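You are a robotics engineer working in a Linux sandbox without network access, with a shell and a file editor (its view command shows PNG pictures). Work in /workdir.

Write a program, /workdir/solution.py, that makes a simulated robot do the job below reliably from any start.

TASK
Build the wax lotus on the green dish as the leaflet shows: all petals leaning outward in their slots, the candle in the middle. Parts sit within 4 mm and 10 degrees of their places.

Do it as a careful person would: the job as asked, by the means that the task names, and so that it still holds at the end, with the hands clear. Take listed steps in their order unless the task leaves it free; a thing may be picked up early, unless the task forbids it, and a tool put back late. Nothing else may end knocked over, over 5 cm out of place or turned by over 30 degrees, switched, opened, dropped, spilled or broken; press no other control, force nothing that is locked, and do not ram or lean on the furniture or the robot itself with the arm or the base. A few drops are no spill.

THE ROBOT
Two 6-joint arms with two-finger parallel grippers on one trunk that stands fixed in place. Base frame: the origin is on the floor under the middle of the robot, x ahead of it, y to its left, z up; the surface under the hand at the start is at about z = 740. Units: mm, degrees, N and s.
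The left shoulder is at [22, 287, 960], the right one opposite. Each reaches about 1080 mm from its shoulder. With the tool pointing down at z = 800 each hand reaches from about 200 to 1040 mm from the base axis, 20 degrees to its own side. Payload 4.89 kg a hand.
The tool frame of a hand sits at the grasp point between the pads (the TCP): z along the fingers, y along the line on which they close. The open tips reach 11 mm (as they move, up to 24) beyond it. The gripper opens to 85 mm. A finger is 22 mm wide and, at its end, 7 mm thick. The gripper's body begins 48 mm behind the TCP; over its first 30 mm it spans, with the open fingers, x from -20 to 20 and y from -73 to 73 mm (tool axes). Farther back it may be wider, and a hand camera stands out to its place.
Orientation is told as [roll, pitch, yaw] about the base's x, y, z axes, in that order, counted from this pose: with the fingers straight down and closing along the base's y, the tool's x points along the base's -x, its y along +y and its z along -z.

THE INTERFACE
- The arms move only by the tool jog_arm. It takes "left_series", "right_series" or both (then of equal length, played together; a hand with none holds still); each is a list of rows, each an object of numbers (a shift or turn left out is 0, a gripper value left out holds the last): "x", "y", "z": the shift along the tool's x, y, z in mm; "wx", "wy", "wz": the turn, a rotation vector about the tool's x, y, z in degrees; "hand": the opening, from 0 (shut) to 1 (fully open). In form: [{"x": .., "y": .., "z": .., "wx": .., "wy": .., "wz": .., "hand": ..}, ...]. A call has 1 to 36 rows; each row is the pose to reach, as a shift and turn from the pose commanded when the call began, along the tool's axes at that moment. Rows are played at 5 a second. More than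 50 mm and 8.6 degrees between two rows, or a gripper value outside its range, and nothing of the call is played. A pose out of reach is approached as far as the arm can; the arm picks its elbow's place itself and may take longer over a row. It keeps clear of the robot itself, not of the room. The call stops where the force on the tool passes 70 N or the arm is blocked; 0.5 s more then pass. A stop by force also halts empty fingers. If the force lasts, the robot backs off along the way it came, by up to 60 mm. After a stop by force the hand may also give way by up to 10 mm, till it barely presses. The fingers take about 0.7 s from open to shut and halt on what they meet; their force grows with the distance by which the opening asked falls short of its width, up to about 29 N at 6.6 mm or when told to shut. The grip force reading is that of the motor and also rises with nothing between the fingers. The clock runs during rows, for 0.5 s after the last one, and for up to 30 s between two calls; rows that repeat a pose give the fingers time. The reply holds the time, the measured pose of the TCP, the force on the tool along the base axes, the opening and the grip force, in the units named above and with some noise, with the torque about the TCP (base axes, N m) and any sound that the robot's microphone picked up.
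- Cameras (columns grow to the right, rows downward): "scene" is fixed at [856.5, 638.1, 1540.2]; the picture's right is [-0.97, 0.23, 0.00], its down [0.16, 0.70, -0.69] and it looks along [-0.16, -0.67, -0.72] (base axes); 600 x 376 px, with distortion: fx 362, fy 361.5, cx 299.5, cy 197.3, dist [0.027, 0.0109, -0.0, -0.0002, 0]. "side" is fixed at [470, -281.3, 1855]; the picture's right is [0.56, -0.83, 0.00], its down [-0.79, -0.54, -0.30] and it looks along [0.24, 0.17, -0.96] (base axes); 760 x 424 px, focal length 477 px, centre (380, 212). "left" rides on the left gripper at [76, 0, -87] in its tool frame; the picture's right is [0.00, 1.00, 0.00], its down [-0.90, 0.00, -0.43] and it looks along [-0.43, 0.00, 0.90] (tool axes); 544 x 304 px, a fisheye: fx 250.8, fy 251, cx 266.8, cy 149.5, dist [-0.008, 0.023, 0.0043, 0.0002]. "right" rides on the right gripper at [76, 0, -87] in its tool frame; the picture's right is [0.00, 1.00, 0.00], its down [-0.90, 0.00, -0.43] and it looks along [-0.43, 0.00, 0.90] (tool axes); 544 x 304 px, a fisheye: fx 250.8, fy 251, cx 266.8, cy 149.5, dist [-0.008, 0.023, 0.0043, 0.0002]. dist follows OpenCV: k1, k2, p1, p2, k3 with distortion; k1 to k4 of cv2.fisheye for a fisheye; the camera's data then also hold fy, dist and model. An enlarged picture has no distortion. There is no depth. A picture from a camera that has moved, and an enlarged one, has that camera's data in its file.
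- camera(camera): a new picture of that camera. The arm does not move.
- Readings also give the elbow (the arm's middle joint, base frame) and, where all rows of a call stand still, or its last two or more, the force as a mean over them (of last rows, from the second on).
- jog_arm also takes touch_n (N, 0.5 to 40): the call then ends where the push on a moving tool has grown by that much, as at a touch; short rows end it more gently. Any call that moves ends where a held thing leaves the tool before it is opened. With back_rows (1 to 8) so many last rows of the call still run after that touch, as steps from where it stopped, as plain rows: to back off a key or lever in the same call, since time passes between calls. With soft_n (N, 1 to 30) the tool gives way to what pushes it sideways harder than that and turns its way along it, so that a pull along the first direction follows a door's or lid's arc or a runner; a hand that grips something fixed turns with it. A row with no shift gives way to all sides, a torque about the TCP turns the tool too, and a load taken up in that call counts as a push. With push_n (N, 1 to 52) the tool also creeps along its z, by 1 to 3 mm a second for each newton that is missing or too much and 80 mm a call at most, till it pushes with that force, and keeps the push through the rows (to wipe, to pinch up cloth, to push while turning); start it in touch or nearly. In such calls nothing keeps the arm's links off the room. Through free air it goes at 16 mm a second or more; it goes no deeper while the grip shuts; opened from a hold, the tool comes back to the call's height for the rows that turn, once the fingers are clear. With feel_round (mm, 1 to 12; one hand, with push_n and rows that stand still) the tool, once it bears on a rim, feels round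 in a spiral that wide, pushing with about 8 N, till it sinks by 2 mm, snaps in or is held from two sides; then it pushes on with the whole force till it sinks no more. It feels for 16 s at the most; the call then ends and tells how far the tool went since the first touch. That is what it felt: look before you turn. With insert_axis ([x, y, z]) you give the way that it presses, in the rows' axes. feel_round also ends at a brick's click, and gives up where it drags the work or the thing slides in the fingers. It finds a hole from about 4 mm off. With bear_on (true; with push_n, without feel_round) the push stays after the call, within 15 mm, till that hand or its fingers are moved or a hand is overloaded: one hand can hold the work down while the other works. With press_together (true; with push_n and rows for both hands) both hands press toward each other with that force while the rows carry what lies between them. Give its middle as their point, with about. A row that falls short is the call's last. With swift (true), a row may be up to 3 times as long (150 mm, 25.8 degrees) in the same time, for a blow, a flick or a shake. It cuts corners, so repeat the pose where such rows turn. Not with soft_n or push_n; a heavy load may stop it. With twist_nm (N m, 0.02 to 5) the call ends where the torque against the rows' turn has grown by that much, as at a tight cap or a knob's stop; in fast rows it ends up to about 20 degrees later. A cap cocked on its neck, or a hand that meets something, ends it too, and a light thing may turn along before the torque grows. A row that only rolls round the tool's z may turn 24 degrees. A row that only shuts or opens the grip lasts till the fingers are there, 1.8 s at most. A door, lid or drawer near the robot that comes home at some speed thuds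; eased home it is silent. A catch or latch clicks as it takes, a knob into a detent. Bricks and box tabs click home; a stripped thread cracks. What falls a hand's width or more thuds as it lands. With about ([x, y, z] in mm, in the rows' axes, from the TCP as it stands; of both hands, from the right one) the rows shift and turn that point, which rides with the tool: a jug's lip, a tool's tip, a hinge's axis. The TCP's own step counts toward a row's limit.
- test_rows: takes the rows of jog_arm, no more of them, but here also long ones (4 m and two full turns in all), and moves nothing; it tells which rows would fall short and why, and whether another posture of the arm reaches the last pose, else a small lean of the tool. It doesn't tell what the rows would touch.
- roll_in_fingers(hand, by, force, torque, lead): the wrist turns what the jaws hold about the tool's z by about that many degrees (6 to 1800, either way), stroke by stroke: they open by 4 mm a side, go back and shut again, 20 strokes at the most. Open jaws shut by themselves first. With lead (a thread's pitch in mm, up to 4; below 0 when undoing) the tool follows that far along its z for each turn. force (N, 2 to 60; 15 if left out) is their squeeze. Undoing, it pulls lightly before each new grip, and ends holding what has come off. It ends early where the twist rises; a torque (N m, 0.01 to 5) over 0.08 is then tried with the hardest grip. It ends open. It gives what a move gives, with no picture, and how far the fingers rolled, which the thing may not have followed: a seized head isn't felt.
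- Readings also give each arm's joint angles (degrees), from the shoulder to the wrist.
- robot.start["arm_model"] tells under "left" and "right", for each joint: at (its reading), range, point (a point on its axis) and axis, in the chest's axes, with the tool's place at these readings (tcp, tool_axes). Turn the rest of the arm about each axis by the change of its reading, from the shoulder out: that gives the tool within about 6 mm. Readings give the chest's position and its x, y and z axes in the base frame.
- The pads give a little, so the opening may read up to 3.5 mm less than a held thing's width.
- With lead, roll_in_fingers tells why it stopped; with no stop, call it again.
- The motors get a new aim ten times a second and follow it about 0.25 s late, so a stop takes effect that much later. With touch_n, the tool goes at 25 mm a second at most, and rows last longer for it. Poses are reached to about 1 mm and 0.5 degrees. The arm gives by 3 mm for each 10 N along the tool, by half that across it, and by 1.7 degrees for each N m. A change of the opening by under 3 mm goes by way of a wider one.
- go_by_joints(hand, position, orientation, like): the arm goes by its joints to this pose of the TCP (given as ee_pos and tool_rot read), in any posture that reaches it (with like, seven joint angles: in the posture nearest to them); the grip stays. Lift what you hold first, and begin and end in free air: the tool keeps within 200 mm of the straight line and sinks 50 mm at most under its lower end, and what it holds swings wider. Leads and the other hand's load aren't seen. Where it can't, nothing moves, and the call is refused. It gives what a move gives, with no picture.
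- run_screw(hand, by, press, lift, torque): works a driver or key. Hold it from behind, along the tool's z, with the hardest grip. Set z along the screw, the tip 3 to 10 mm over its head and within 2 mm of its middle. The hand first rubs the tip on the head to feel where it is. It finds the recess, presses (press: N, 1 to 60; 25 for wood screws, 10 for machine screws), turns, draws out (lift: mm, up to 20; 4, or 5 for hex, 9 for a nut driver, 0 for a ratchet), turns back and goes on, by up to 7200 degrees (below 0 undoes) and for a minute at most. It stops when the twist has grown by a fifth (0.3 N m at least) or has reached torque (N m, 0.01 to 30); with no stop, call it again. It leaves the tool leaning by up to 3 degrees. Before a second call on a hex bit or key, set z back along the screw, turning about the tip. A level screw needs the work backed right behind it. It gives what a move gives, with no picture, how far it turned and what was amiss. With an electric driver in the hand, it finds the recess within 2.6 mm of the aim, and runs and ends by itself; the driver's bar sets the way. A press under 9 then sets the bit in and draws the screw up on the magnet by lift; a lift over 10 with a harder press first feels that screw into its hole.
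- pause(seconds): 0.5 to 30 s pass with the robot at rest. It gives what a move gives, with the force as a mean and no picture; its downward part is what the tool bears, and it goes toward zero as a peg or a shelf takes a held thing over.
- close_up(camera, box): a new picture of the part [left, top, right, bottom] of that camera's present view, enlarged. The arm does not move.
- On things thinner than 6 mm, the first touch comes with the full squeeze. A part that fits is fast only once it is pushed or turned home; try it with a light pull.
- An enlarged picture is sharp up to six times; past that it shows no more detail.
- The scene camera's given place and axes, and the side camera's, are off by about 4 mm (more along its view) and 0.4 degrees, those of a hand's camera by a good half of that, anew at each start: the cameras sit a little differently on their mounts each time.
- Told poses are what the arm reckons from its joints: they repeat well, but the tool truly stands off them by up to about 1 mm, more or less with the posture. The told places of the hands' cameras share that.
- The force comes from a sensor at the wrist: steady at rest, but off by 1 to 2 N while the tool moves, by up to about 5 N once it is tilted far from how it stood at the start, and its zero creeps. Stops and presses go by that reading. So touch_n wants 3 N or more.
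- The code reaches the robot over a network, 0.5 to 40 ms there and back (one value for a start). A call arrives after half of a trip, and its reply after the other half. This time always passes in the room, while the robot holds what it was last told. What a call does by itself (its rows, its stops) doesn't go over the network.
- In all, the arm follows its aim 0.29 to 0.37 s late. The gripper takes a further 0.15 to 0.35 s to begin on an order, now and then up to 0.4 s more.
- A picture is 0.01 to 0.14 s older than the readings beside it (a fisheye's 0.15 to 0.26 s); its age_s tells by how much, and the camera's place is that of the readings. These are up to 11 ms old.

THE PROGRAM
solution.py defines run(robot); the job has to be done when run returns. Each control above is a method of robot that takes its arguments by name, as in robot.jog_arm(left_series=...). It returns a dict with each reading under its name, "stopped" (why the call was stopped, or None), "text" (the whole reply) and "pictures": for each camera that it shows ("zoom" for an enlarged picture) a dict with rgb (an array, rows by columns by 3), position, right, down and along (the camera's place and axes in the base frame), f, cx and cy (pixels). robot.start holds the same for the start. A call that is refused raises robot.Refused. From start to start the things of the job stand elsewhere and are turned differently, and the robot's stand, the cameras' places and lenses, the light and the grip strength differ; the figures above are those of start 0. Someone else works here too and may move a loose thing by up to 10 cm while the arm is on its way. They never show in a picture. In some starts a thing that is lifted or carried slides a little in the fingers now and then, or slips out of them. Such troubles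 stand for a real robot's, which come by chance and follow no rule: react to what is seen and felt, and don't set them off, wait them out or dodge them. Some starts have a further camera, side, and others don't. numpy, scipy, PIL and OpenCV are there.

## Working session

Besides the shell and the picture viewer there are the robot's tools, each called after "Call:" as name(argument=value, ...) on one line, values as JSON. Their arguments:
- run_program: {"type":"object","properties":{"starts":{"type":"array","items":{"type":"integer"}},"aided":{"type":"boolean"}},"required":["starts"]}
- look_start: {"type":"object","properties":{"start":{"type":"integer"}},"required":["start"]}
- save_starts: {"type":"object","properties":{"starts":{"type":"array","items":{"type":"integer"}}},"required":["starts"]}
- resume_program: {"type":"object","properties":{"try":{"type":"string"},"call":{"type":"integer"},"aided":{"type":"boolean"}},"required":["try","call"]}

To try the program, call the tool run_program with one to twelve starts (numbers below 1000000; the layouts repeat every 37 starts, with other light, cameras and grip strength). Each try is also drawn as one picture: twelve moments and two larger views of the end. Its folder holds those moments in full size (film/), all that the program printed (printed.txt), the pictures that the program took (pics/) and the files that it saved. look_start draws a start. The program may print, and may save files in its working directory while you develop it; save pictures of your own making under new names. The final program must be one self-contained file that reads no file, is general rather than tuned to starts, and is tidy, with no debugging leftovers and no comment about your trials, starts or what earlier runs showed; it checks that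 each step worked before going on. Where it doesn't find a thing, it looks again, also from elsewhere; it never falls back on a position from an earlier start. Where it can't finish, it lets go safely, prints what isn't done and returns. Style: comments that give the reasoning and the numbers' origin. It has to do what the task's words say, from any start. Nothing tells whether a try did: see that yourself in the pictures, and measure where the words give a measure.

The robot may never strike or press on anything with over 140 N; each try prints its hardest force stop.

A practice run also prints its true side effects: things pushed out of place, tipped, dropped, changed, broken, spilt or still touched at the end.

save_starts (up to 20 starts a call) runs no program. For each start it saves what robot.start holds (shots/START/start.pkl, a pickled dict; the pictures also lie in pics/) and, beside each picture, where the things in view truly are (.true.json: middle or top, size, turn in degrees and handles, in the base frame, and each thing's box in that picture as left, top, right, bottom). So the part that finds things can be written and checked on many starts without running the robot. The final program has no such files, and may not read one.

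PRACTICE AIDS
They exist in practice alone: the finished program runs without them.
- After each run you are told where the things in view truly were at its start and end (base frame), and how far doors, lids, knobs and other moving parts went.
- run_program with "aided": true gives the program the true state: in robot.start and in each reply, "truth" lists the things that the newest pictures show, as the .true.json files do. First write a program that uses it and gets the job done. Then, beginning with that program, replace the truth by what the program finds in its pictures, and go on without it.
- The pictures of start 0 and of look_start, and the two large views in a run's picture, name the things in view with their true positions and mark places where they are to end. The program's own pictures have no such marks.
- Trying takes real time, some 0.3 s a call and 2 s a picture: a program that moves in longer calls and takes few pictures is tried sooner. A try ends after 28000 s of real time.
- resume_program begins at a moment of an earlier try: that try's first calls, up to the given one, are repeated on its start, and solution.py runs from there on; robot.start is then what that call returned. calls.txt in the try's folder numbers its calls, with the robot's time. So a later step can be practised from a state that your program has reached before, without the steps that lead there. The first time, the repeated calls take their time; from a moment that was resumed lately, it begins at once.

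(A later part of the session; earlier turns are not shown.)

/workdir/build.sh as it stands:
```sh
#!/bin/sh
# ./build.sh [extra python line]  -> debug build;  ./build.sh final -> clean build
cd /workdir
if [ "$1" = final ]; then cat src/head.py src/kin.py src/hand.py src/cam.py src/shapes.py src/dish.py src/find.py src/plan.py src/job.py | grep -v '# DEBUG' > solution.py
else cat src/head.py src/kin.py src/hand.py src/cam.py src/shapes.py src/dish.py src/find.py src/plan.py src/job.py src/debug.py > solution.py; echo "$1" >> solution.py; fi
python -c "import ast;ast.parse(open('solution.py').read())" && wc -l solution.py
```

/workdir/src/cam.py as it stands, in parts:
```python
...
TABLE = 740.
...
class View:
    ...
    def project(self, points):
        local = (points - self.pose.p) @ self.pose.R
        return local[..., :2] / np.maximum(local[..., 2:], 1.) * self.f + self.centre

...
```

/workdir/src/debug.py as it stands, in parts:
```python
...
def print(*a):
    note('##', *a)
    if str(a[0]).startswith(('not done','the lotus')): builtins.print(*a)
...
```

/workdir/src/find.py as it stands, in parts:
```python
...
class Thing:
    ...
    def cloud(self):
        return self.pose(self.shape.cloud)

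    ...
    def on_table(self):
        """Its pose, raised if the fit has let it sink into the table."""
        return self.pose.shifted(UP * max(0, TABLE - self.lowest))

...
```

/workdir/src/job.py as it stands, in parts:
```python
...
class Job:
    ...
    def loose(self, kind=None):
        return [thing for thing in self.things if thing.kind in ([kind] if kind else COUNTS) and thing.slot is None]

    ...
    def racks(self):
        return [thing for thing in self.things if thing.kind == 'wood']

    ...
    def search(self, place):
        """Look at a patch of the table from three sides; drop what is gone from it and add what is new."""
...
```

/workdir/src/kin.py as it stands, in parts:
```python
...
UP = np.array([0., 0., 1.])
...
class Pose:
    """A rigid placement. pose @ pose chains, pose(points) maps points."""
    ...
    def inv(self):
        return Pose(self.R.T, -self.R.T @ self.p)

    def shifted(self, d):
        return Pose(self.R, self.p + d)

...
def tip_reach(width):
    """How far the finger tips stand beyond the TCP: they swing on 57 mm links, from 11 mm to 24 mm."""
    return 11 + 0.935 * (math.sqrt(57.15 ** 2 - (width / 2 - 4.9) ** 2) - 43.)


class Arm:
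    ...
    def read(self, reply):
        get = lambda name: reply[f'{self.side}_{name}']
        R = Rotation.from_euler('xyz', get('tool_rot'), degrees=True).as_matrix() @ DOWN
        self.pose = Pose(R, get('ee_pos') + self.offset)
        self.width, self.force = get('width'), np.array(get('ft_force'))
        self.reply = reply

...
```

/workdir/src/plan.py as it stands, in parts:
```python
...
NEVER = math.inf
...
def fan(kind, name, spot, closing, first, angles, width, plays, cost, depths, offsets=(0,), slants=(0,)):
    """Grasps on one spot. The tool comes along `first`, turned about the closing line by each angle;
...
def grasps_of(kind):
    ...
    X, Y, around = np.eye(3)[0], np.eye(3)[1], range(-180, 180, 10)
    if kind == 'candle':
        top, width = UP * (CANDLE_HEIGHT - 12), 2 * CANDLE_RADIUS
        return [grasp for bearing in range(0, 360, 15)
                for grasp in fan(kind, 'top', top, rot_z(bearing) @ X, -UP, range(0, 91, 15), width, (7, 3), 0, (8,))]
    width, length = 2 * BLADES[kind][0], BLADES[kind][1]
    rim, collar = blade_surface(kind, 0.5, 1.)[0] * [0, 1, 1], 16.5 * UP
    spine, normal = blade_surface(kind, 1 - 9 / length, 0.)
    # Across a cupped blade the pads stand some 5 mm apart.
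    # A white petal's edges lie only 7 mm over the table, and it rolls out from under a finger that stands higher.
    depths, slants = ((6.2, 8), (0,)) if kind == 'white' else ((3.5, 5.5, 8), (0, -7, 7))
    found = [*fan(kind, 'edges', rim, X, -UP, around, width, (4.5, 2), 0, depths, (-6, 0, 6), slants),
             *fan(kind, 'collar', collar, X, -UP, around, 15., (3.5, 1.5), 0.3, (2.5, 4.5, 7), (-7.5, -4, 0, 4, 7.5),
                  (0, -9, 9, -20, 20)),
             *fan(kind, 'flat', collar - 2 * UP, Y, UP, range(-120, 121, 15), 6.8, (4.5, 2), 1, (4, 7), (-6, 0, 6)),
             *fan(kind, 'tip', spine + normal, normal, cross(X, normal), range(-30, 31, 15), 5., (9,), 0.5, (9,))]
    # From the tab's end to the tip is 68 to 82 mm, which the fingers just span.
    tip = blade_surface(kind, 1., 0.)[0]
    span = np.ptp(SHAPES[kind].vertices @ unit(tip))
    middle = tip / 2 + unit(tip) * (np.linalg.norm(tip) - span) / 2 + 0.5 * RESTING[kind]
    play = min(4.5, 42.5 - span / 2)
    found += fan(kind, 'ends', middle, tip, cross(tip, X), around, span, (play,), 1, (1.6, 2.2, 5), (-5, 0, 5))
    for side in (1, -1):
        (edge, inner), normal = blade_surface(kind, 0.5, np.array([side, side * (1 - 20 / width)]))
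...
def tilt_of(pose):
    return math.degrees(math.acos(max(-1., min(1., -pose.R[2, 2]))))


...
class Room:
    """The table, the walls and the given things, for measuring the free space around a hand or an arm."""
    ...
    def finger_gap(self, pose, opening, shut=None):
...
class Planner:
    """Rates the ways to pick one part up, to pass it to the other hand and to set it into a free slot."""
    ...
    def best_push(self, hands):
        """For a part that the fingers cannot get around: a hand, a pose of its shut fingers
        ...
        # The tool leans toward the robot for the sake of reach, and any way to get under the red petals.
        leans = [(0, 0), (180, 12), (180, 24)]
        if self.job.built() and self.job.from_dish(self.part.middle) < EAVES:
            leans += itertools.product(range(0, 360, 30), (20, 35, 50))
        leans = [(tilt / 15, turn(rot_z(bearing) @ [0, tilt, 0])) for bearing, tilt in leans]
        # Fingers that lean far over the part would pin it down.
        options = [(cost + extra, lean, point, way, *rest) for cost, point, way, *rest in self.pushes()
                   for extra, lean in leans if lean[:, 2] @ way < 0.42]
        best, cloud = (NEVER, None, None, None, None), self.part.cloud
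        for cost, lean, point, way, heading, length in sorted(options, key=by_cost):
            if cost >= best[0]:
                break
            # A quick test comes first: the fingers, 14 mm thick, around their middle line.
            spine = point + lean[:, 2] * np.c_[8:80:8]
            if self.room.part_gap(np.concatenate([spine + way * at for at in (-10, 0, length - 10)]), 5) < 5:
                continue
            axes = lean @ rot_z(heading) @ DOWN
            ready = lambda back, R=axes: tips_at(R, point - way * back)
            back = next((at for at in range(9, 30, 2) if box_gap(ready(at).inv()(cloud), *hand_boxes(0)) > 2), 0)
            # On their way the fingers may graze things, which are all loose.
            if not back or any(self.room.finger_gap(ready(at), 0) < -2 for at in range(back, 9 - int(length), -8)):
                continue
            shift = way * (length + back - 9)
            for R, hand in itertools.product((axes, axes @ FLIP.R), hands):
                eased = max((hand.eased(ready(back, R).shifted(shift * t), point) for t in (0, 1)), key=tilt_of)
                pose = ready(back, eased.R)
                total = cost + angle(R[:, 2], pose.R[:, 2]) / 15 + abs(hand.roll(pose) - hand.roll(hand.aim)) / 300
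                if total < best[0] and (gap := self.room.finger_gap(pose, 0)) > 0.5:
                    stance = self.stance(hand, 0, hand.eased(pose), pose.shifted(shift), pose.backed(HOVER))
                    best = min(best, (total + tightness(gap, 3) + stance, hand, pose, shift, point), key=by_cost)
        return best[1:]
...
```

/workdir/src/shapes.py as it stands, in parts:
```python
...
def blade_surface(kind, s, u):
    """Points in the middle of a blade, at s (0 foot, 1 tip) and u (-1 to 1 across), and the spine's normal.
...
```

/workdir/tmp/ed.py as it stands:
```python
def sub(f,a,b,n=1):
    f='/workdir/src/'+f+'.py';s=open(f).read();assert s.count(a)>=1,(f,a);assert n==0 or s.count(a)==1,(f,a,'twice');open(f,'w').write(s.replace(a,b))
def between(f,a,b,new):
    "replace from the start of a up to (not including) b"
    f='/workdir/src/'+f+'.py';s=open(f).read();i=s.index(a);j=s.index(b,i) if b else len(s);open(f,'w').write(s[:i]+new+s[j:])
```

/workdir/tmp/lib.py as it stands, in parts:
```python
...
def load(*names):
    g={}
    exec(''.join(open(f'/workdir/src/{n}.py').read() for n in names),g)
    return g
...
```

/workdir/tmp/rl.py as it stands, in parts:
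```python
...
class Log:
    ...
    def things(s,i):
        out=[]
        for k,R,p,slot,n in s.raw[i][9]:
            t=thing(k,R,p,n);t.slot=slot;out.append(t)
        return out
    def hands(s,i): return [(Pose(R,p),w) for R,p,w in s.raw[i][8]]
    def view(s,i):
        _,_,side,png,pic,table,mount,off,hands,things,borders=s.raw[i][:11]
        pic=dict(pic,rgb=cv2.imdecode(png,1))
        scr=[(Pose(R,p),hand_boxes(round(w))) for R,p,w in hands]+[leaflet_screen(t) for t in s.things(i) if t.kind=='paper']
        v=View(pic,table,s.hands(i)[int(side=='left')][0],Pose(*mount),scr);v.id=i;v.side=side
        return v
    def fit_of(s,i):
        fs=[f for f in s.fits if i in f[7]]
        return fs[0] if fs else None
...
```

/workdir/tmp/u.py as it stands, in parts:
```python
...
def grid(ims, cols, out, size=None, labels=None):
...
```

```bash
cd /workdir && cat > tmp/drops.py <<'EOF'
import glob, re, os, collections, sys
rows = []
for d in sorted(glob.glob('/workdir/runs/017_*')+glob.glob('/workdir/runs/019_*') + glob.glob('/workdir/runs/02[0-9]_*')+ glob.glob('/workdir/runs/03[0-9]_*')):
    if not os.path.exists(d + '/log.txt'): continue
    cur = None
    for l in open(d + '/log.txt'):
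        w = l.split()
        if len(w) < 5: continue
        if w[3] == 'pick':
            m = re.search(r'pick (\w+) \[(.*?)\] (\w+) (\w+) cost (\S+) tilt (\S+) theta (\S+)', l)
            cur = dict(run=os.path.basename(d), t=w[0], kind=m[1], at=[round(float(x)) for x in m[2].split()], side=m[3], name=m[4], cost=float(m[5]), tilt=float(m[6]), theta=float(m[7]), out='ok', last='', w=0, moved='')
            rows.append(cur)
        elif cur and 'STOP' in l and 'left the tool' in l and cur['out'] == 'ok': cur['row'] = re.search(r'row (\d+)', l)[1]
        elif cur and 'trouble' in l and cur['out'] == 'ok' and not cur.get('done'):
            cur['out'] = 'drop' if 'left the fingers' in l else 'miss' if 'grasp on' in l else 'other'
        elif cur and ('is in place' in l or 'put down' in l): cur['done'] = 1
        elif cur and cur['out'] == 'ok' and w[3] not in ('STOP', 'SOUND'):
            cur['last'] = w[3]
            if w[3] == 'closed' and not cur['w']: cur['w'] = w[6]
            if w[3] == 'held' and not cur['moved']: cur['moved'] = re.search(r'moved (\[.*?\] \[.*?\])', l)[1]
for r in rows:
    if r['out'] in ('drop', 'miss'): print(r['run'], r['t'], r['out'], r['kind'], r['name'], r['at'], r['side'], 'cost', r['cost'], 'tilt', r['tilt'], 'th', r['theta'], 'w', r['w'], r['last'], r.get('row', ''), r['moved'])
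c = collections.defaultdict(collections.Counter)
for r in rows: c[r['kind'], r['name']][r['out']] += 1
for k in sorted(c): print(k, dict(c[k]))
c = collections.defaultdict(collections.Counter)
for r in rows:
    if r['kind'] == 'red' and r['name'] == 'edges': c[round(r['theta'] / 2) * 2][r['out']] += 1
print({k: dict(c[k]) for k in sorted(c)})
EOF
python tmp/drops.py
```

```text
017_start17 1170 drop white collar [860, -121, 754] right cost 6.68 tilt 13.56 th 80.12 w 15.20 meeting 9 [-0.1  0.9 -0.2] [-2.1  1.1 -3.1]
017_start19 354 miss red edges [891, 185, 759] left cost 3.14 tilt 7.45 th 30.73 w 10.40 closed  
017_start19 819 drop pink edges [822, -501, 748] right cost 3.01 tilt 32.0 th 30.0 w 43.60 closed 7 
017_start19 956 drop pink collar [676, -432, 754] right cost 5.35 tilt 13.69 th 80.61 w 16.00 held 12 [ 0.8  2.1 -0.5] [  0.4  -1.7 -16.5]
017_start19 1657 drop white ends [866, -433, 744] right cost 3.43 tilt 0.37 th 79.14 w 68.40 held 14 [ 1.2  2.9 -0.3] [ 1.7 -0.1  1.8]
017_start4 356 miss red edges [535, 322, 758] left cost 4.9 tilt 15.27 th 21.14 w 11.50 closed  
017_start4 1635 miss white collar [778, -169, 754] right cost 5.18 tilt 31.97 th 130.0 w 0.00 closed  
017_start5 350 miss red edges [779, 132, 758] left cost 2.96 tilt 24.14 th 12.19 w 11.20 closed  
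017_start9 510 drop red edges [952, 275, 752] left cost 3.28 tilt 7.4 th 40.51 w 49.70 aim 16 [-2.1  0.  -0.5] [-0.7  4.6  3.6]
019_start10 892 miss pink edges [613, -359, 748] left cost 3.35 tilt 32.0 th 30.0 w 0   
019_start10 1095 drop pink collar [786, -235, 749] right cost 4.8 tilt 8.04 th 61.98 w 17.20 closed 7 
019_start13 631 drop red edges [520, 64, 752] right cost 2.99 tilt 22.4 th 20.0 w 49.70 slot 9 [-0.2  1.4 -0.9] [0.7 0.8 1.1]
019_start13 1574 drop white ends [874, -402, 746] right cost 2.92 tilt 1.34 th 79.8 w 68.10 held 10 [ 3.9  2.8 -0.3] [ 0.2 -2.1 -0.8]
019_start13 1752 miss white ends [690, -310, 757] right cost 5.7 tilt 5.26 th 100.86 w 30.70 closed  
019_start15 1003 drop pink edges [908, -341, 748] right cost 3.01 tilt 32.0 th 30.0 w 43.70 closed 7 
019_start18 274 drop red edges [846, 211, 759] left cost 3.78 tilt 22.13 th 21.14 w 49.70 slot 7 [ 3.7  1.4 -2.5] [ 0.  -6.2 -2.7]
019_start8 1027 miss pink collar [706, -315, 754] right cost 4.69 tilt 21.35 th 61.98 w 0 table  
020_start20 403 miss red edges [930, 292, 752] left cost 3.69 tilt 33.07 th 12.19 w 7.20 closed  
020_start20 1382 drop white edges [521, -84, 744] right cost 3.97 tilt 0.5 th 80.0 w 31.70 meeting 25 [0.1 5.  0.6] [ 2.3 -0.3  0.2]
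020_start24 249 miss red edges [775, 196, 764] left cost 0.24 tilt 14.04 th 10.0 w 13.30 closed  
020_start27 354 miss red edges [620, 258, 758] right cost 4.93 tilt 8.04 th 30.73 w 8.80 closed  
021_start0 494 drop red edges [503, 50, 752] left cost 1.48 tilt 22.4 th 20.0 w 49.60 slot 9 [ 0.2  1.7 -1.6] [ 0.7 -0.4 -0.2]
021_start0 658 miss red edges [674, 266, 758] left cost 4.87 tilt 16.01 th 21.14 w 11.60 closed  
021_start1 488 drop red edges [946, 248, 752] left cost 2.86 tilt 7.6 th 50.0 w 49.60 in 19 [ 0.4 -0.5 -0.4] [-2.2  0.2  0.5]
021_start1 790 drop red side [684, 113, 756] right cost 2.43 tilt 10.59 th 67.79 w 3.60 closed 7 
021_start5 362 miss red edges [780, 132, 758] left cost 2.99 tilt 24.23 th 12.19 w 9.20 closed  
022_start28 575 drop red side [855, 174, 752] right cost 3.64 tilt 33.16 th 67.79 w 3.10 closed 7 
022_start29 288 drop red edges [536, 214, 758] right cost 3.96 tilt 15.41 th 21.14 w 49.30 flower  [-3.9  2.1 -1.1] [0.7 6.4 2.5]
022_start32 366 miss red edges [647, 364, 758] left cost 5.23 tilt 7.82 th 30.73 w 12.50 closed  
025_start41 359 miss red edges [535, 322, 758] left cost 4.89 tilt 15.47 th 21.14 w 11.50 closed  
025_start42 346 miss red edges [780, 132, 758] left cost 3.14 tilt 24.17 th 12.19 w 12.90 closed  
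025_start46 155 drop white ends [612, -159, 744] right cost 3.56 tilt 0.36 th 79.14 w 68.30 held 6 [-2.3  0.8 -0.3] [-0.5  1.5  1.4]
025_start46 559 drop red edges [614, 360, 752] left cost 1.58 tilt 22.4 th 20.0 w 49.60 slot 19 [-0.1  1.7 -1.8] [ 1.2 -0.6 -1.5]
025_start46 1381 drop white collar [856, -247, 745] right cost 7.05 tilt 24.29 th 80.0 w 15.30 closed  
025_start53 416 drop red edges [630, 365, 752] left cost 1.49 tilt 22.4 th 20.0 w 49.80 slot 9 [ 0.5  0.8 -1.7] [ 0.8 -1.  -1.1]
('candle', 'top') {'ok': 53}
('pink', 'collar') {'ok': 73, 'drop': 2, 'miss': 1}
('pink', 'edges') {'ok': 232, 'drop': 2, 'miss': 1}
('pink', 'ends') {'ok': 3}
('pink', 'side') {'ok': 3}
('red', 'collar') {'ok': 59}
('red', 'edges') {'ok': 331, 'miss': 11, 'drop': 8}
('red', 'ends') {'ok': 2}
('red', 'flat') {'ok': 1}
('red', 'side') {'ok': 13, 'drop': 2}
('white', 'collar') {'ok': 97, 'drop': 2, 'miss': 1, 'other': 1}
('white', 'edges') {'ok': 161, 'other': 1, 'drop': 1}
('white', 'ends') {'ok': 19, 'drop': 3, 'miss': 1}
('white', 'tip') {'ok': 2}
{0: {'ok': 32}, 10: {'ok': 32, 'miss': 1}, 12: {'ok': 2, 'miss': 4}, 20: {'ok': 170, 'drop': 4}, 22: {'ok': 5, 'miss': 3, 'drop': 2}, 30: {'ok': 44, 'miss': 3}, 40: {'ok': 24, 'drop': 1}, 50: {'ok': 21, 'drop': 1}, 70: {'ok': 1}}
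```

```bash
cd /workdir && cat > tmp/slant.py <<'EOF'
from rl import *
import glob, re, os
for d in sorted(glob.glob('/workdir/runs/019_*') + glob.glob('/workdir/runs/02[0-25]_*')):
    lines = open(d + '/log.txt').read().split('\n'); L = None
    for k, l in enumerate(lines):
        m = re.search(r'pick (red|pink) \[(.*?)\] (\w+) edges cost (\S+) tilt (\S+) theta (\S+)', l)
        if not m or abs(float(m[6]) - round(float(m[6]) / 10) * 10) < 0.05: continue
        L = L or Log(os.path.basename(d))
        i = int(re.search(r'views \[(.*?)\]', [x for x in lines[:k] if ' found ' in x and 'views' in x][-1])[1].split(',')[-1])
        job = L.job(i); at = np.array([float(x) for x in m[2].split()])
        part = min(job.loose(m[1]), key=lambda t: np.linalg.norm(t.middle - at))
        f = L.fit_of(i); part.pose = Pose(*f[4]); part.pose = part.on_table()
        hand = job.hands[int(m[3] == 'left')]; hand.aim = hand.pose = L.hands(i)[int(m[3] == 'left')][0]
        aside = 'laying' in [x for x in lines[:k] if '##' in x][-1]
        P = Planner(job, part)
        c, _, g = (P.best_pick if aside else P.best_plan)([hand])
        rim = blade_surface(m[1], 0.5, 1.)[0] * [0, 1, 1]
        loc = g.pose.inv()(rim)
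        nxt = ' | '.join(' '.join(x.split()[3:9]) for x in lines[k + 1:k + 9] if 'closed' in x or 'trouble' in x)[:90]
        print(os.path.basename(d), m[1], m[4], m[6], '->', g.name, f'{c:.2f} {tilt_of(g.pose):.1f} depth {tip_reach(g.width) - loc[2]:.1f} off {loc[0]:.0f} play {g.play}', nxt)
EOF
timeout 560 python tmp/slant.py
```

```text
019_start11 red 2.35 21.14 -> edges 1.82 30.7 depth 8.0 off 0 play 4.5 closed edges 0.41 49.70 50.00 [0.8
019_start13 pink 5.56 70.16 -> edges 5.56 70.2 depth 5.5 off 0 play 4.5 closed edges 0.72 43.70 44.00 [-0.4 | closed tip 0.41 5.70 5.00 [
019_start18 red 3.78 21.14 -> edges 3.78 21.1 depth 5.5 off -6 play 4.5 closed edges 0.38 49.70 50.00 [-0.2 | ## trouble: the red part has
019_start18 pink 6.95 60.25 -> edges 6.95 60.2 depth 5.5 off 6 play 4.5 closed edges 0.54 43.70 44.00 [-0.1 | closed tip 1.09 5.50 5.00 [
019_start8 red 2.68 21.14 -> edges 2.71 21.1 depth 5.5 off 6 play 4.5 closed edges 1.05 49.70 50.00 [
019_start8 pink 5.56 70.16 -> edges 5.56 70.2 depth 5.5 off 0 play 4.5 closed edges 0.29 43.70 44.00 [ | closed tip 0.73 5.50 5.00 [3.8
020_start20 red 3.69 12.19 -> edges 3.65 12.2 depth 3.5 off -6 play 4.5 closed edges 7.89 7.20 50.00 [-6.3 | ## trouble: the grasp on the | closed edges 0.40 49.7
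020_start20 red 2.69 21.14 -> edges 2.72 21.1 depth 5.5 off 6 play 4.5 closed edges 0.20 49.70 50.00 [-0.2
020_start22 red 4.61 50.36 -> edges 4.61 50.4 depth 5.5 off 6 play 4.5 closed edges 0.55 49.50 50.00 [
020_start23 red 3.46 40.51 -> edges 3.56 40.5 depth 5.5 off 6 play 4.5 closed edges 0.22 49.60 50.00 [-0.7
020_start26 red 4.38 50.36 -> edges 4.37 50.4 depth 5.5 off 6 play 4.5 closed edges 0.49 49.70 50.00 [
020_start27 red 4.93 30.73 -> edges 4.93 30.7 depth 3.5 off 6 play 4.5 closed edges 9.95 8.80 50.00 [-3.1 | ## trouble: the grasp on the
021_start0 red 2.20 12.19 -> collar 1.53 30.0 depth 17.0 off -43 play 3.5 closed edges 0.73 49.60 50.00 [0.9
021_start0 red 4.87 21.14 -> edges 4.87 21.1 depth 3.5 off 6 play 4.5 closed edges 5.41 11.60 50.00 [-0.7 | ## trouble: the grasp on the | closed edges 0.78 49.
021_start22 red 4.61 50.36 -> edges 4.61 50.4 depth 5.5 off 6 play 4.5 closed edges 0.17 49.20 50.00 [
021_start5 red 2.99 12.19 -> edges 2.99 12.2 depth 3.5 off -6 play 4.5 closed edges 9.14 9.20 50.00 [-2.9 | ## trouble: the grasp on the | closed edges 0.14 49.6
021_start5 red 2.95 40.51 -> edges 3.05 40.5 depth 5.5 off 0 play 4.5 closed edges 0.63 49.20 50.00 [
021_start6 red 3.28 40.51 -> edges 3.29 40.5 depth 5.5 off 6 play 4.5 closed edges 0.44 49.50 50.00 [
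021_start6 red 4.07 50.36 -> edges 4.05 50.4 depth 5.5 off -6 play 4.5 closed edges 0.72 49.50 50.00 [1.1
022_start28 pink 6.23 70.16 -> edges 6.40 70.2 depth 5.5 off 0 play 4.5 closed edges 0.19 43.70 44.00 [-1. | closed tip 0.41 5.70 5.00 [
022_start29 red 3.96 21.14 -> edges 3.96 21.1 depth 3.5 off 0 play 4.5 closed edges 0.55 49.30 50.00 [ | ## trouble: the red part has
022_start31 pink 3.81 50.36 -> edges 3.69 50.4 depth 5.5 off -6 play 4.5 closed edges 0.82 43.60 44.00 [-0.8
022_start32 red 5.23 30.73 -> edges 5.23 30.7 depth 3.5 off 6 play 4.5 closed edges 4.26 12.50 50.00 [-1.1 | ## trouble: the grasp on the | closed collar 0.87 17
025_start41 red 2.53 21.14 -> edges 2.23 30.0 depth 3.5 off -6 play 4.5 closed edges 0.47 49.60 50.00 [
025_start41 red 4.89 21.14 -> edges 4.89 21.1 depth 3.5 off 6 play 4.5 closed edges 6.45 11.50 50.00 [-2.1 | ## trouble: the grasp on the | closed edges 0.83 49.
025_start42 red 3.14 12.19 -> edges 3.14 12.2 depth 3.5 off -6 play 4.5 closed edges 4.40 12.90 50.00 [ | ## trouble: the grasp on the | closed edges 0.60 49.50 5
025_start42 red 3.15 40.51 -> edges 3.17 40.5 depth 5.5 off 0 play 4.5 closed edges 0.44 49.50 50.00 [-0.1
025_start54 red 3.31 40.51 -> edges 3.31 40.5 depth 8.0 off 6 play 4.5 closed edges 0.77 49.30 50.00 [
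025_start56 red 4.19 30.73 -> edges 4.19 30.7 depth 5.5 off 6 play 2 closed edges 0.79 49.10 50.00 [
```

```bash
cd /workdir/tmp && cat > e22.py <<'EOF'
from ed import *
between('plan', "    # Across a cupped blade the pads stand some 5 mm apart.\n", "             *fan(kind, 'collar'", '''    # A white petal's edges lie only 7 mm over the table, and it rolls out from under a finger that stands higher.
    # On the larger petals a slant lifts one finger by 3 mm, so the shallowest grasp has to be square.
    holds = [((6.2, 8), (0,))] if kind == 'white' else [((3.5,), (0,)), ((5.5, 8), (0, -7, 7))]
    found = [*(grasp for depths, slants in holds
               for grasp in fan(kind, 'edges', rim, X, -UP, around, width, (4.5, 2), 0, depths, (-6, 0, 6), slants)),
''')
sub('plan', "             *fan(kind, 'tip', spine", "             # Across a cupped blade the pads stand some 5 mm apart.\n             *fan(kind, 'tip', spine")
EOF
python e22.py; cd ..; cat > tmp/racks.py <<'EOF'
import pickle, glob, os, numpy as np, math
for d in sorted(glob.glob('/workdir/runs/019_*') + glob.glob('/workdir/runs/02[0-25-9]_*') + glob.glob('/workdir/runs/03*')):
    if not os.path.exists(d + '/log.pkl'): continue
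    first, last = {}, {}
    with open(d + '/log.pkl', 'rb') as f:
        while True:
            try: e = pickle.load(f)
            except EOFError: break
            if e[0] == 'view':
                for k, R, p, s, n in e[9]:
                    if k in ('wood', 'green'): first.setdefault(n, (R, p)); last[n] = (R, p)
    out = []
    for n in first:
        a, b = first[n], last[n]
        s = np.linalg.norm(a[1] - b[1]); t = math.degrees(math.atan2(*(a[0].T @ b[0])[1::-1, 0]))
        if s > 8 or abs(t) > 3: out.append(f'{n}: {s:.0f} mm {t:.0f} deg')
    if out: print(os.path.basename(d), out, 'pushes', open(d + '/log.txt').read().count('## pushing'))
EOF
python tmp/racks.py
```

```text
021_start1 ['64: 8 mm 0 deg'] pushes 6
021_start3 ['64: 8 mm -5 deg'] pushes 8
022_start29 ['64: 45 mm 4 deg'] pushes 3
025_start54 ['96: 10 mm 1 deg'] pushes 5
```

```bash
cd /workdir && cat > tmp/p29.py <<'EOF'
from rl import *
L = Log('022_start29'); ims = []
for i in (214, 215, 216, 217, 234, 235):
    v = L.view(i); im = v.picture['rgb'].copy()
    for t in L.things(215):
        if t.kind == 'wood' or (t.kind == 'white' and t.slot is None):
            for p in v.project(t.cloud[::3] if t.kind == 'white' else t.pose(t.shape.vertices)): cv2.circle(im, tuple(np.int32(np.clip(p, -1e4, 1e4))), 1, (0, 0, 255), -1)
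    for x in (755.3, 803.3):
        q = v.project(np.array([[x + a, -254.2 + b, 753.4] for a, b in ((-7, -11), (7, -11), (7, 11), (-7, 11))]))
        cv2.polylines(im, [np.int32(q)], True, (255, 0, 0), 1)
    ims.append(cv2.resize(im, (440, 440)))
grid(ims, 3, '/workdir/tmp/o.png')
EOF
python tmp/p29.py
```

```text
(no output)
```

View /workdir/tmp/o.png

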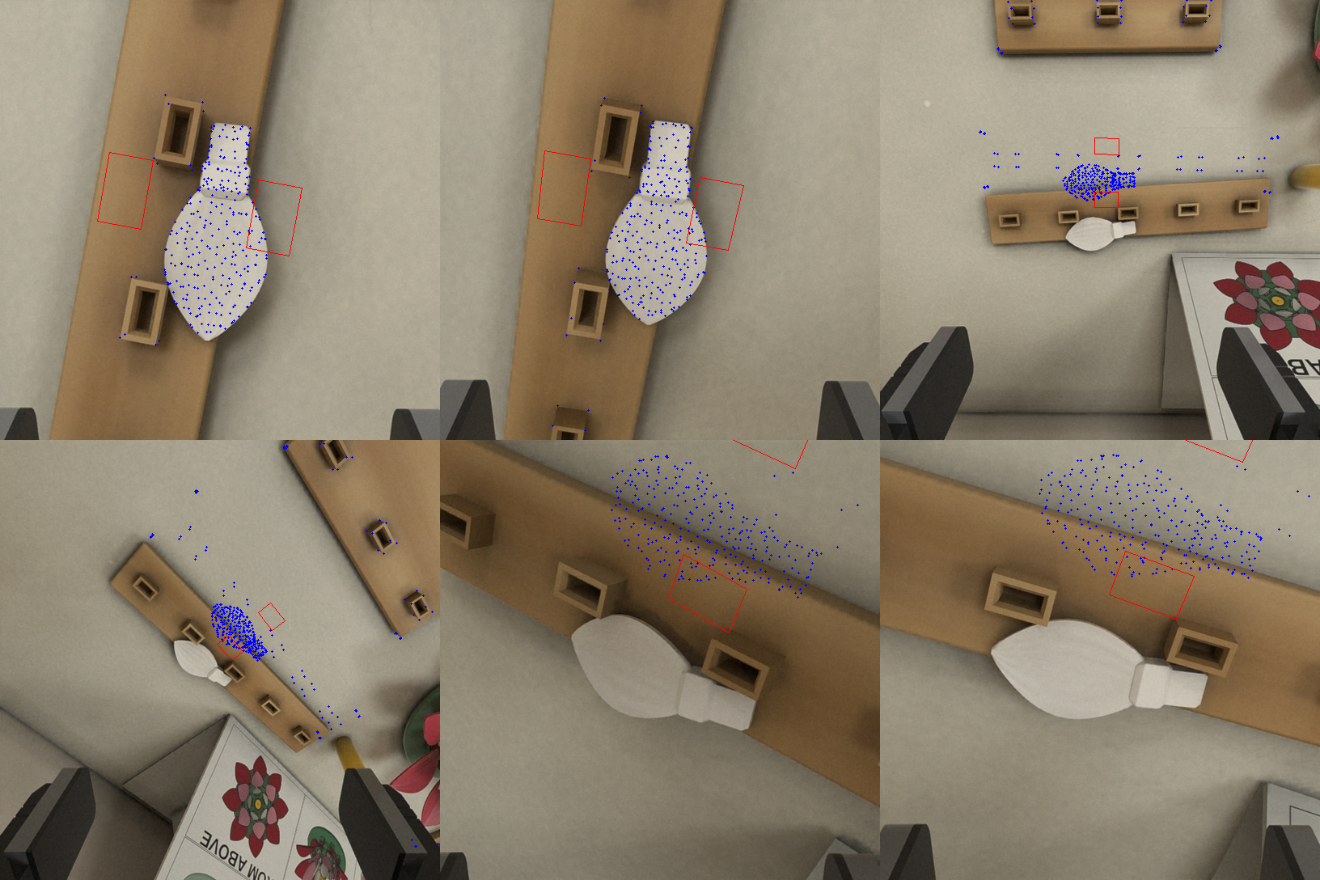

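```bash
cd /workdir/tmp && cat > pushes.py <<'EOF'
from rl import *
import glob, re, os
for d in sorted(glob.glob('/workdir/runs/019_*') + glob.glob('/workdir/runs/02[025]_*')):
    lines = open(d + '/log.txt').read().split('\n'); L = None
    for k, l in enumerate(lines):
        m = re.search(r' push \[(.*?)\] \[(.*?)\] \[(.*?)\]', l)
        if not m: continue
        L = L or Log(os.path.basename(d))
        i = int(re.search(r'views \[(.*?)\]', [x for x in lines[:k] if ' found ' in x and 'views' in x][-1])[1].split(',')[-1])
        job = L.job(i); at = np.array([float(x) for x in m[1].split()])
        part = min(job.loose(), key=lambda t: np.linalg.norm(t.middle - at))
        f = L.fit_of(i); part.pose = Pose(*f[4]); part.pose = part.on_table()
        t = time.time(); P = Planner(job, part)
        hand, pose, shift, point = P.best_push(job.hands)
        if hand:
            R = Room(job.racks(), job.borders)
            gap = min(R.finger_gap(pose.shifted(shift * s), 0) for s in np.linspace(0, 1, 12))
            print(os.path.basename(d)[:11], i, part.kind, 'shift', shift[:2], 'z', round(point[2] - TABLE, 1), 'rack gap %.1f' % gap, '%.1fs' % (time.time() - t))
        else: print(os.path.basename(d), i, part.kind, 'NONE')
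EOF
cd .. && (timeout 500 python tmp/pushes.py > tmp/push_a.txt); cd tmp; cat > e23.py <<'EOF'
from ed import *
sub('plan', '''            # On their way the fingers may graze things, which are all loose.
            if not back or any(self.room.finger_gap(ready(at), 0) < -2 for at in range(back, 9 - int(length), -8)):
                continue
''', '''            # On their way the fingers may graze other parts, but not a rack: that would go along all the way.
            path = map(ready, range(back, 1 - int(length), -8))
            if not back or any(self.room.finger_gap(pose, 0) < -2 or racks.finger_gap(pose, 0) < 1 for pose in path):
                continue
''')
sub('plan', '''        best, cloud = (NEVER, None, None, None, None), self.part.cloud
''', '''        best, cloud, racks = (NEVER, None, None, None, None), self.part.cloud, Room(self.job.racks(), None)
''')
EOF
python e23.py; cd ..; (timeout 500 python tmp/pushes.py > tmp/push_b.txt); paste tmp/push_a.txt <(cut -d' ' -f4- tmp/push_b.txt)
```

```text
019_start10 246 white shift [-45.1  16.4] z 13.4 rack gap -1.0 0.9s	shift [-45.1  16.4] z 13.4 rack gap 1.4 0.9s
019_start10 251 white shift [-16.4  45.1] z 1.4 rack gap 7.8 0.4s	shift [-16.4  45.1] z 1.4 rack gap 7.8 0.4s
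019_start10 256 white shift [ 0. 46.] z 1.4 rack gap 10.0 0.5s	shift [ 0. 46.] z 1.4 rack gap 10.0 0.4s
019_start11 224 white shift [ 16.4 -45.1] z 1.4 rack gap -1.4 0.5s	shift [  8.3 -47.3] z 1.4 rack gap 10.0 0.4s
019_start11 229 white shift [ 16.4 -45.1] z 1.4 rack gap 2.6 0.4s	shift [ 16.4 -45.1] z 1.4 rack gap 2.6 0.4s
019_start11 234 white shift [ 16.4 -45.1] z 1.4 rack gap 4.1 0.5s	shift [ 16.4 -45.1] z 1.4 rack gap 4.1 0.5s
019_start11 239 white shift [  8.3 -47.3] z 1.4 rack gap 7.7 0.7s	shift [  8.3 -47.3] z 1.4 rack gap 7.7 0.6s
019_start11 244 white shift [ 16.4 -45.1] z 1.4 rack gap 2.6 0.4s	shift [ 16.4 -45.1] z 1.4 rack gap 2.6 0.3s
019_start11 249 white shift [24.  41.6] z 1.4 rack gap 3.6 0.7s	shift [24.  41.6] z 1.4 rack gap 3.6 0.5s
019_start11 254 white shift [ 16.4 -45.1] z 1.4 rack gap 8.8 0.5s	shift [ 16.4 -45.1] z 1.4 rack gap 8.8 0.5s
019_start12 143 pink shift [-8.3 47.3] z 13.4 rack gap 1.4 2.2s	shift [-8.3 47.3] z 13.4 rack gap 1.4 2.5s
019_start13 107 red shift [-32.1  38.3] z 1.4 rack gap 10.0 1.5s	shift [-32.1  38.3] z 1.4 rack gap 10.0 1.4s
019_start13 230 white shift [ 41.6 -24. ] z 13.4 rack gap -0.8 1.0s	shift [ 8.3 47.3] z 13.4 rack gap 1.4 1.9s
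019_start13 234 white shift [ -0. -48.] z 13.4 rack gap 1.4 1.4s	shift [ -0. -48.] z 13.4 rack gap 1.4 1.5s
019_start13 240 white shift [ -0. -48.] z 13.4 rack gap 1.4 1.0s	shift [ -0. -48.] z 13.4 rack gap 1.4 1.0s
020_start20 228 white shift [-24.   41.6] z 1.4 rack gap 10.0 1.6s	shift [-24.   41.6] z 1.4 rack gap 10.0 1.3s
020_start24 95 red shift [43.2 15.7] z 1.4 rack gap 10.0 11.2s	shift [43.2 15.7] z 1.4 rack gap 10.0 12.4s
020_start24 105 red shift [-38.3  32.1] z 13.4 rack gap 10.0 12.6s	shift [-38.3  32.1] z 13.4 rack gap 10.0 13.1s
022_start29 88 red shift [-47.3   8.3] z 1.4 rack gap 4.8 1.2s	shift [-47.3   8.3] z 1.4 rack gap 4.8 1.1s
022_start29 215 white shift [48.  0.] z 13.4 rack gap -0.8 0.9s	shift [47.3  8.3] z 13.4 rack gap 1.4 1.1s
022_start29 235 white shift [47.3  8.3] z 13.4 rack gap -0.2 1.2s	shift [45.3  8. ] z 13.4 rack gap 1.3 1.0s
022_start30 50 white shift [ -4.9 -27.6] z 1.4 rack gap 10.0 2.2s	shift [ -4.9 -27.6] z 1.4 rack gap 10.0 1.9s
022_start32 200 white shift [ 4.9 27.6] z 1.4 rack gap 10.0 2.8s	shift [ 4.9 27.6] z 1.4 rack gap 10.0 2.5s
022_start32 205 white shift [ 4.9 27.6] z 1.4 rack gap 10.0 1.5s	shift [ 4.9 27.6] z 1.4 rack gap 10.0 1.3s
025_start41 228 white shift [-24.   41.6] z 13.4 rack gap 1.7 2.3s	shift [-24.   41.6] z 13.4 rack gap 1.7 2.2s
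025_start53 216 white shift [  8.3 -47.3] z 1.4 rack gap 5.3 0.7s	shift [  8.3 -47.3] z 1.4 rack gap 5.3 0.5s
025_start54 53 white shift [-47.3   8.3] z 13.4 rack gap -1.5 2.1s	shift [-27.6   4.9] z 13.4 rack gap 1.4 3.2s
025_start54 64 white shift [-18.  -21.4] z 1.4 rack gap 10.0 5.3s	shift [-18.  -21.4] z 1.4 rack gap 10.0 5.8s
025_start54 71 white shift [-18.  -21.4] z 1.4 rack gap 10.0 6.1s	shift [-18.  -21.4] z 1.4 rack gap 10.0 7.1s
025_start54 120 red shift [45.1 16.4] z 13.4 rack gap 1.4 1.1s	shift [45.1 16.4] z 13.4 rack gap 1.4 1.3s
025_start54 242 white shift [-18.  -21.4] z 1.4 rack gap 10.0 7.2s	shift [-18.  -21.4] z 1.4 rack gap 10.0 8.1s
025_start56 198 white shift [  8.  -45.3] z 1.4 rack gap 2.5 0.4s	shift [  8.  -45.3] z 1.4 rack gap 2.5 0.4s
```

```bash
cd /workdir && grep -E "push|table|found white|##" runs/019_start11/log.txt | awk '$1>1380' | cut -c1-150 | head -60; R=75 S=300 N=1 python tmp/rl.py 019_start11 224 229 234 239 244 249 254 259
```

```text
  1393  2083 c651 ## white part 17 is in place
  1402  2094 c655 found white q 0.94 views [211, 212] moved [-0.3  0.9 -0.1] [ 0.7 -0.2  0. ] up [ 0.  -9.8  1.9] low -0.86
  1407  2100 c657 table 0.08
  1465  2197 c689 ## white part 18 is in place
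  1465  2198 c689 ## pushing a white part into the open
  1477  2209 c694 found white q 0.84 views [223, 224] moved [-0.   1.7  0.2] [1.  0.2 0.8] up [-0.1 -9.8  2. ] low -1.74
  1479  2212 c695 push [ 905.2 -124.2  744.3] [892.4 -77.3 765.4] [ 16.4 -45.1   0. ]
  1483  2214 c696 table -0.26
  1487  2220 c698 pushed -0.58 [ 1.4  0.6 -0.3] [ 908.6 -122.7  764.5]
  1500  2236 c705 ## pushing a white part into the open
  1508  2245 c709 found white q 0.79 views [228, 229] moved [ 0.3  1.1 -0.4] [0.2 0.1 0.2] up [-0.  -9.8  1.9] low -1.17
  1510  2247 c710 push [ 908.6 -156.8  744.3] [ 905.9 -118.5  765.4] [  8.  -45.3   0. ]
  1514  2250 c711 table -0.36
  1518  2255 c713 pushed -0.01 [1.  0.8 0.2] [ 914.4 -163.6  765.1]
  1531  2272 c720 ## pushing a white part into the open
  1540  2281 c724 found white q 0.79 views [233, 234] moved [ 1.5  5.  -0.9] [ 3.7 -0.8  0.6] up [-0.1 -9.7  2.5] low -5.04
  1543  2284 c725 push [ 906.  -194.7  746.5] [ 902.3 -149.5  765.4] [ 16.4 -45.1   0. ]
  1546  2287 c726 table -0.37
  1551  2292 c728 pushed 0.57 [0.3 0.5 0. ] [ 918.7 -194.4  765.1]
  1563  2306 c735 ## pushing a white part into the open
  1572  2317 c739 found white q 0.77 views [238, 239] moved [ 1.2  4.2 -0.9] [ 5.2 -0.8  3.5] up [-0.6 -9.6  2.7] low -4.48
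  1576  2322 c740 push [ 904.4 -222.7  747.6] [ 904.6 -178.   765.4] [  8.3 -47.3   0. ]
  1579  2325 c741 table -0.47
  1584  2330 c743 pushed 0.23 [ 1.3  0.9 -0.7] [ 912.3 -225.3  765. ]
  1595  2346 c750 ## pushing a white part into the open
  1605  2356 c754 found white q 0.83 views [243, 244] moved [ 0.7  3.2 -0.7] [ 2.3 -0.7 -0.3] up [ 0.1 -9.8  2.2] low -3.24
  1608  2359 c755 push [ 907.2 -256.2  745.7] [ 900.  -213.1  765.4] [ 16.4 -45.1   0. ]
  1611  2362 c756 table -0.36
  1616  2367 c758 pushed -0.33 [ 0.7  0.7 -0.5] [ 916.5 -258.4  765.2]
  1628  2382 c765 ## pushing a white part into the open
  1637  2393 c769 found white q 0.82 views [248, 249] moved [ 0.8  3.7 -0. ] [ 3.8 -0.9  2.5] up [-0.4 -9.7  2.5] low -3.76
  1642  2398 c770 push [ 907.1 -288.2  746.7] [ 902.4 -320.2  765.4] [24.  41.6  0. ]
  1645  2401 c771 table -0.36
  1648  2403 c773 pushed 29.30 [ 1.2 -0.1 -0.6] [ 911.7 -303.9  763.9]
  1660  2418 c780 ## pushing a white part into the open
  1669  2428 c784 found white q 0.89 views [253, 254] moved [ 0.9  3.6 -0.6] [ 2.6 -0.6 -0.1] up [ 0.  -9.7  2.3] low -3.66
  1671  2431 c785 push [ 912.7 -274.2  745.8] [ 906.2 -233.   765.4] [ 16.4 -45.1   0. ]
  1674  2433 c786 table -0.46
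  1677  2436 c788 pushed 37.34 [1.7 0.  0.4] [ 909.9 -243.3  763.7]
  1689  2450 c795 ## laying a white part down elsewhere
  1695  2458 c799 found white q 0.90 views [258, 259] moved [ 0.6  2.7 -0.2] [ 3.  -0.5 -2.3] up [ 0.4 -9.7  2.3] low -2.83
  1700  2462 c801 table -0.26
  1744  2511 c821 found white q 0.92 views [264, 265] moved [0.4 0.9 0.4] [ 0.5 -0.1 -0.7] up [ 0.1 -9.8  1.9] low -0.83
  1750  2516 c823 table 0.08
  1804  2603 c854 ## white part 19 is in place
  1841  2657 c876 ## candle part 20 is in place
  1855  2675 c882 ## the lotus is built
```

View /workdir/tmp/o.png

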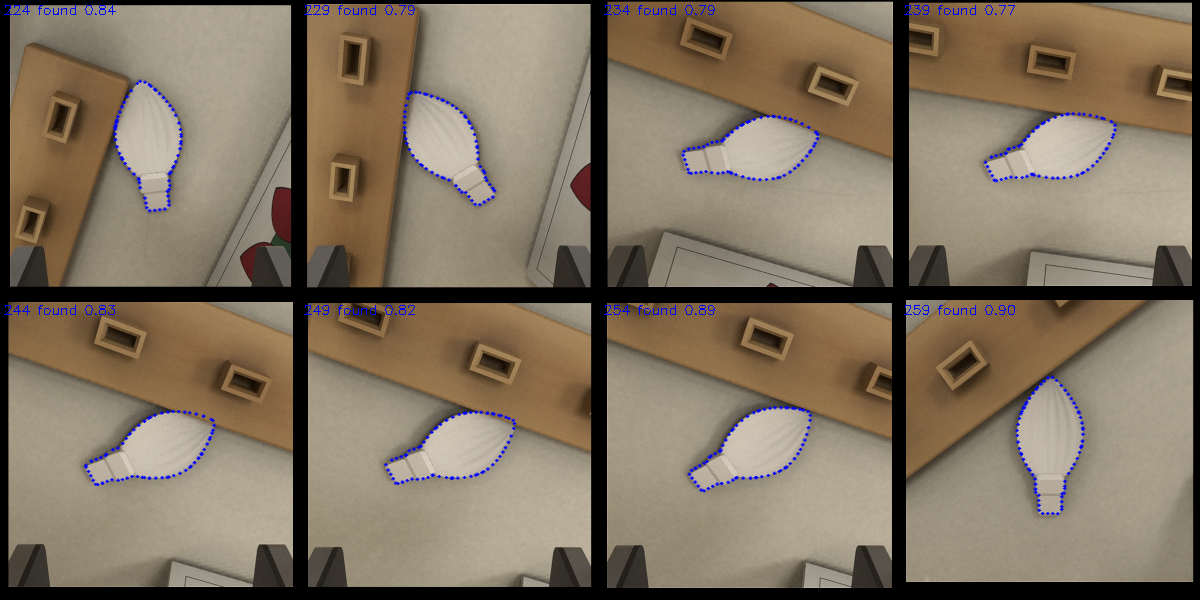

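```bash
cd /workdir && rm -rf src_025 && cp -r src src_026 && ./build.sh
```

```text
2431 solution.py
```

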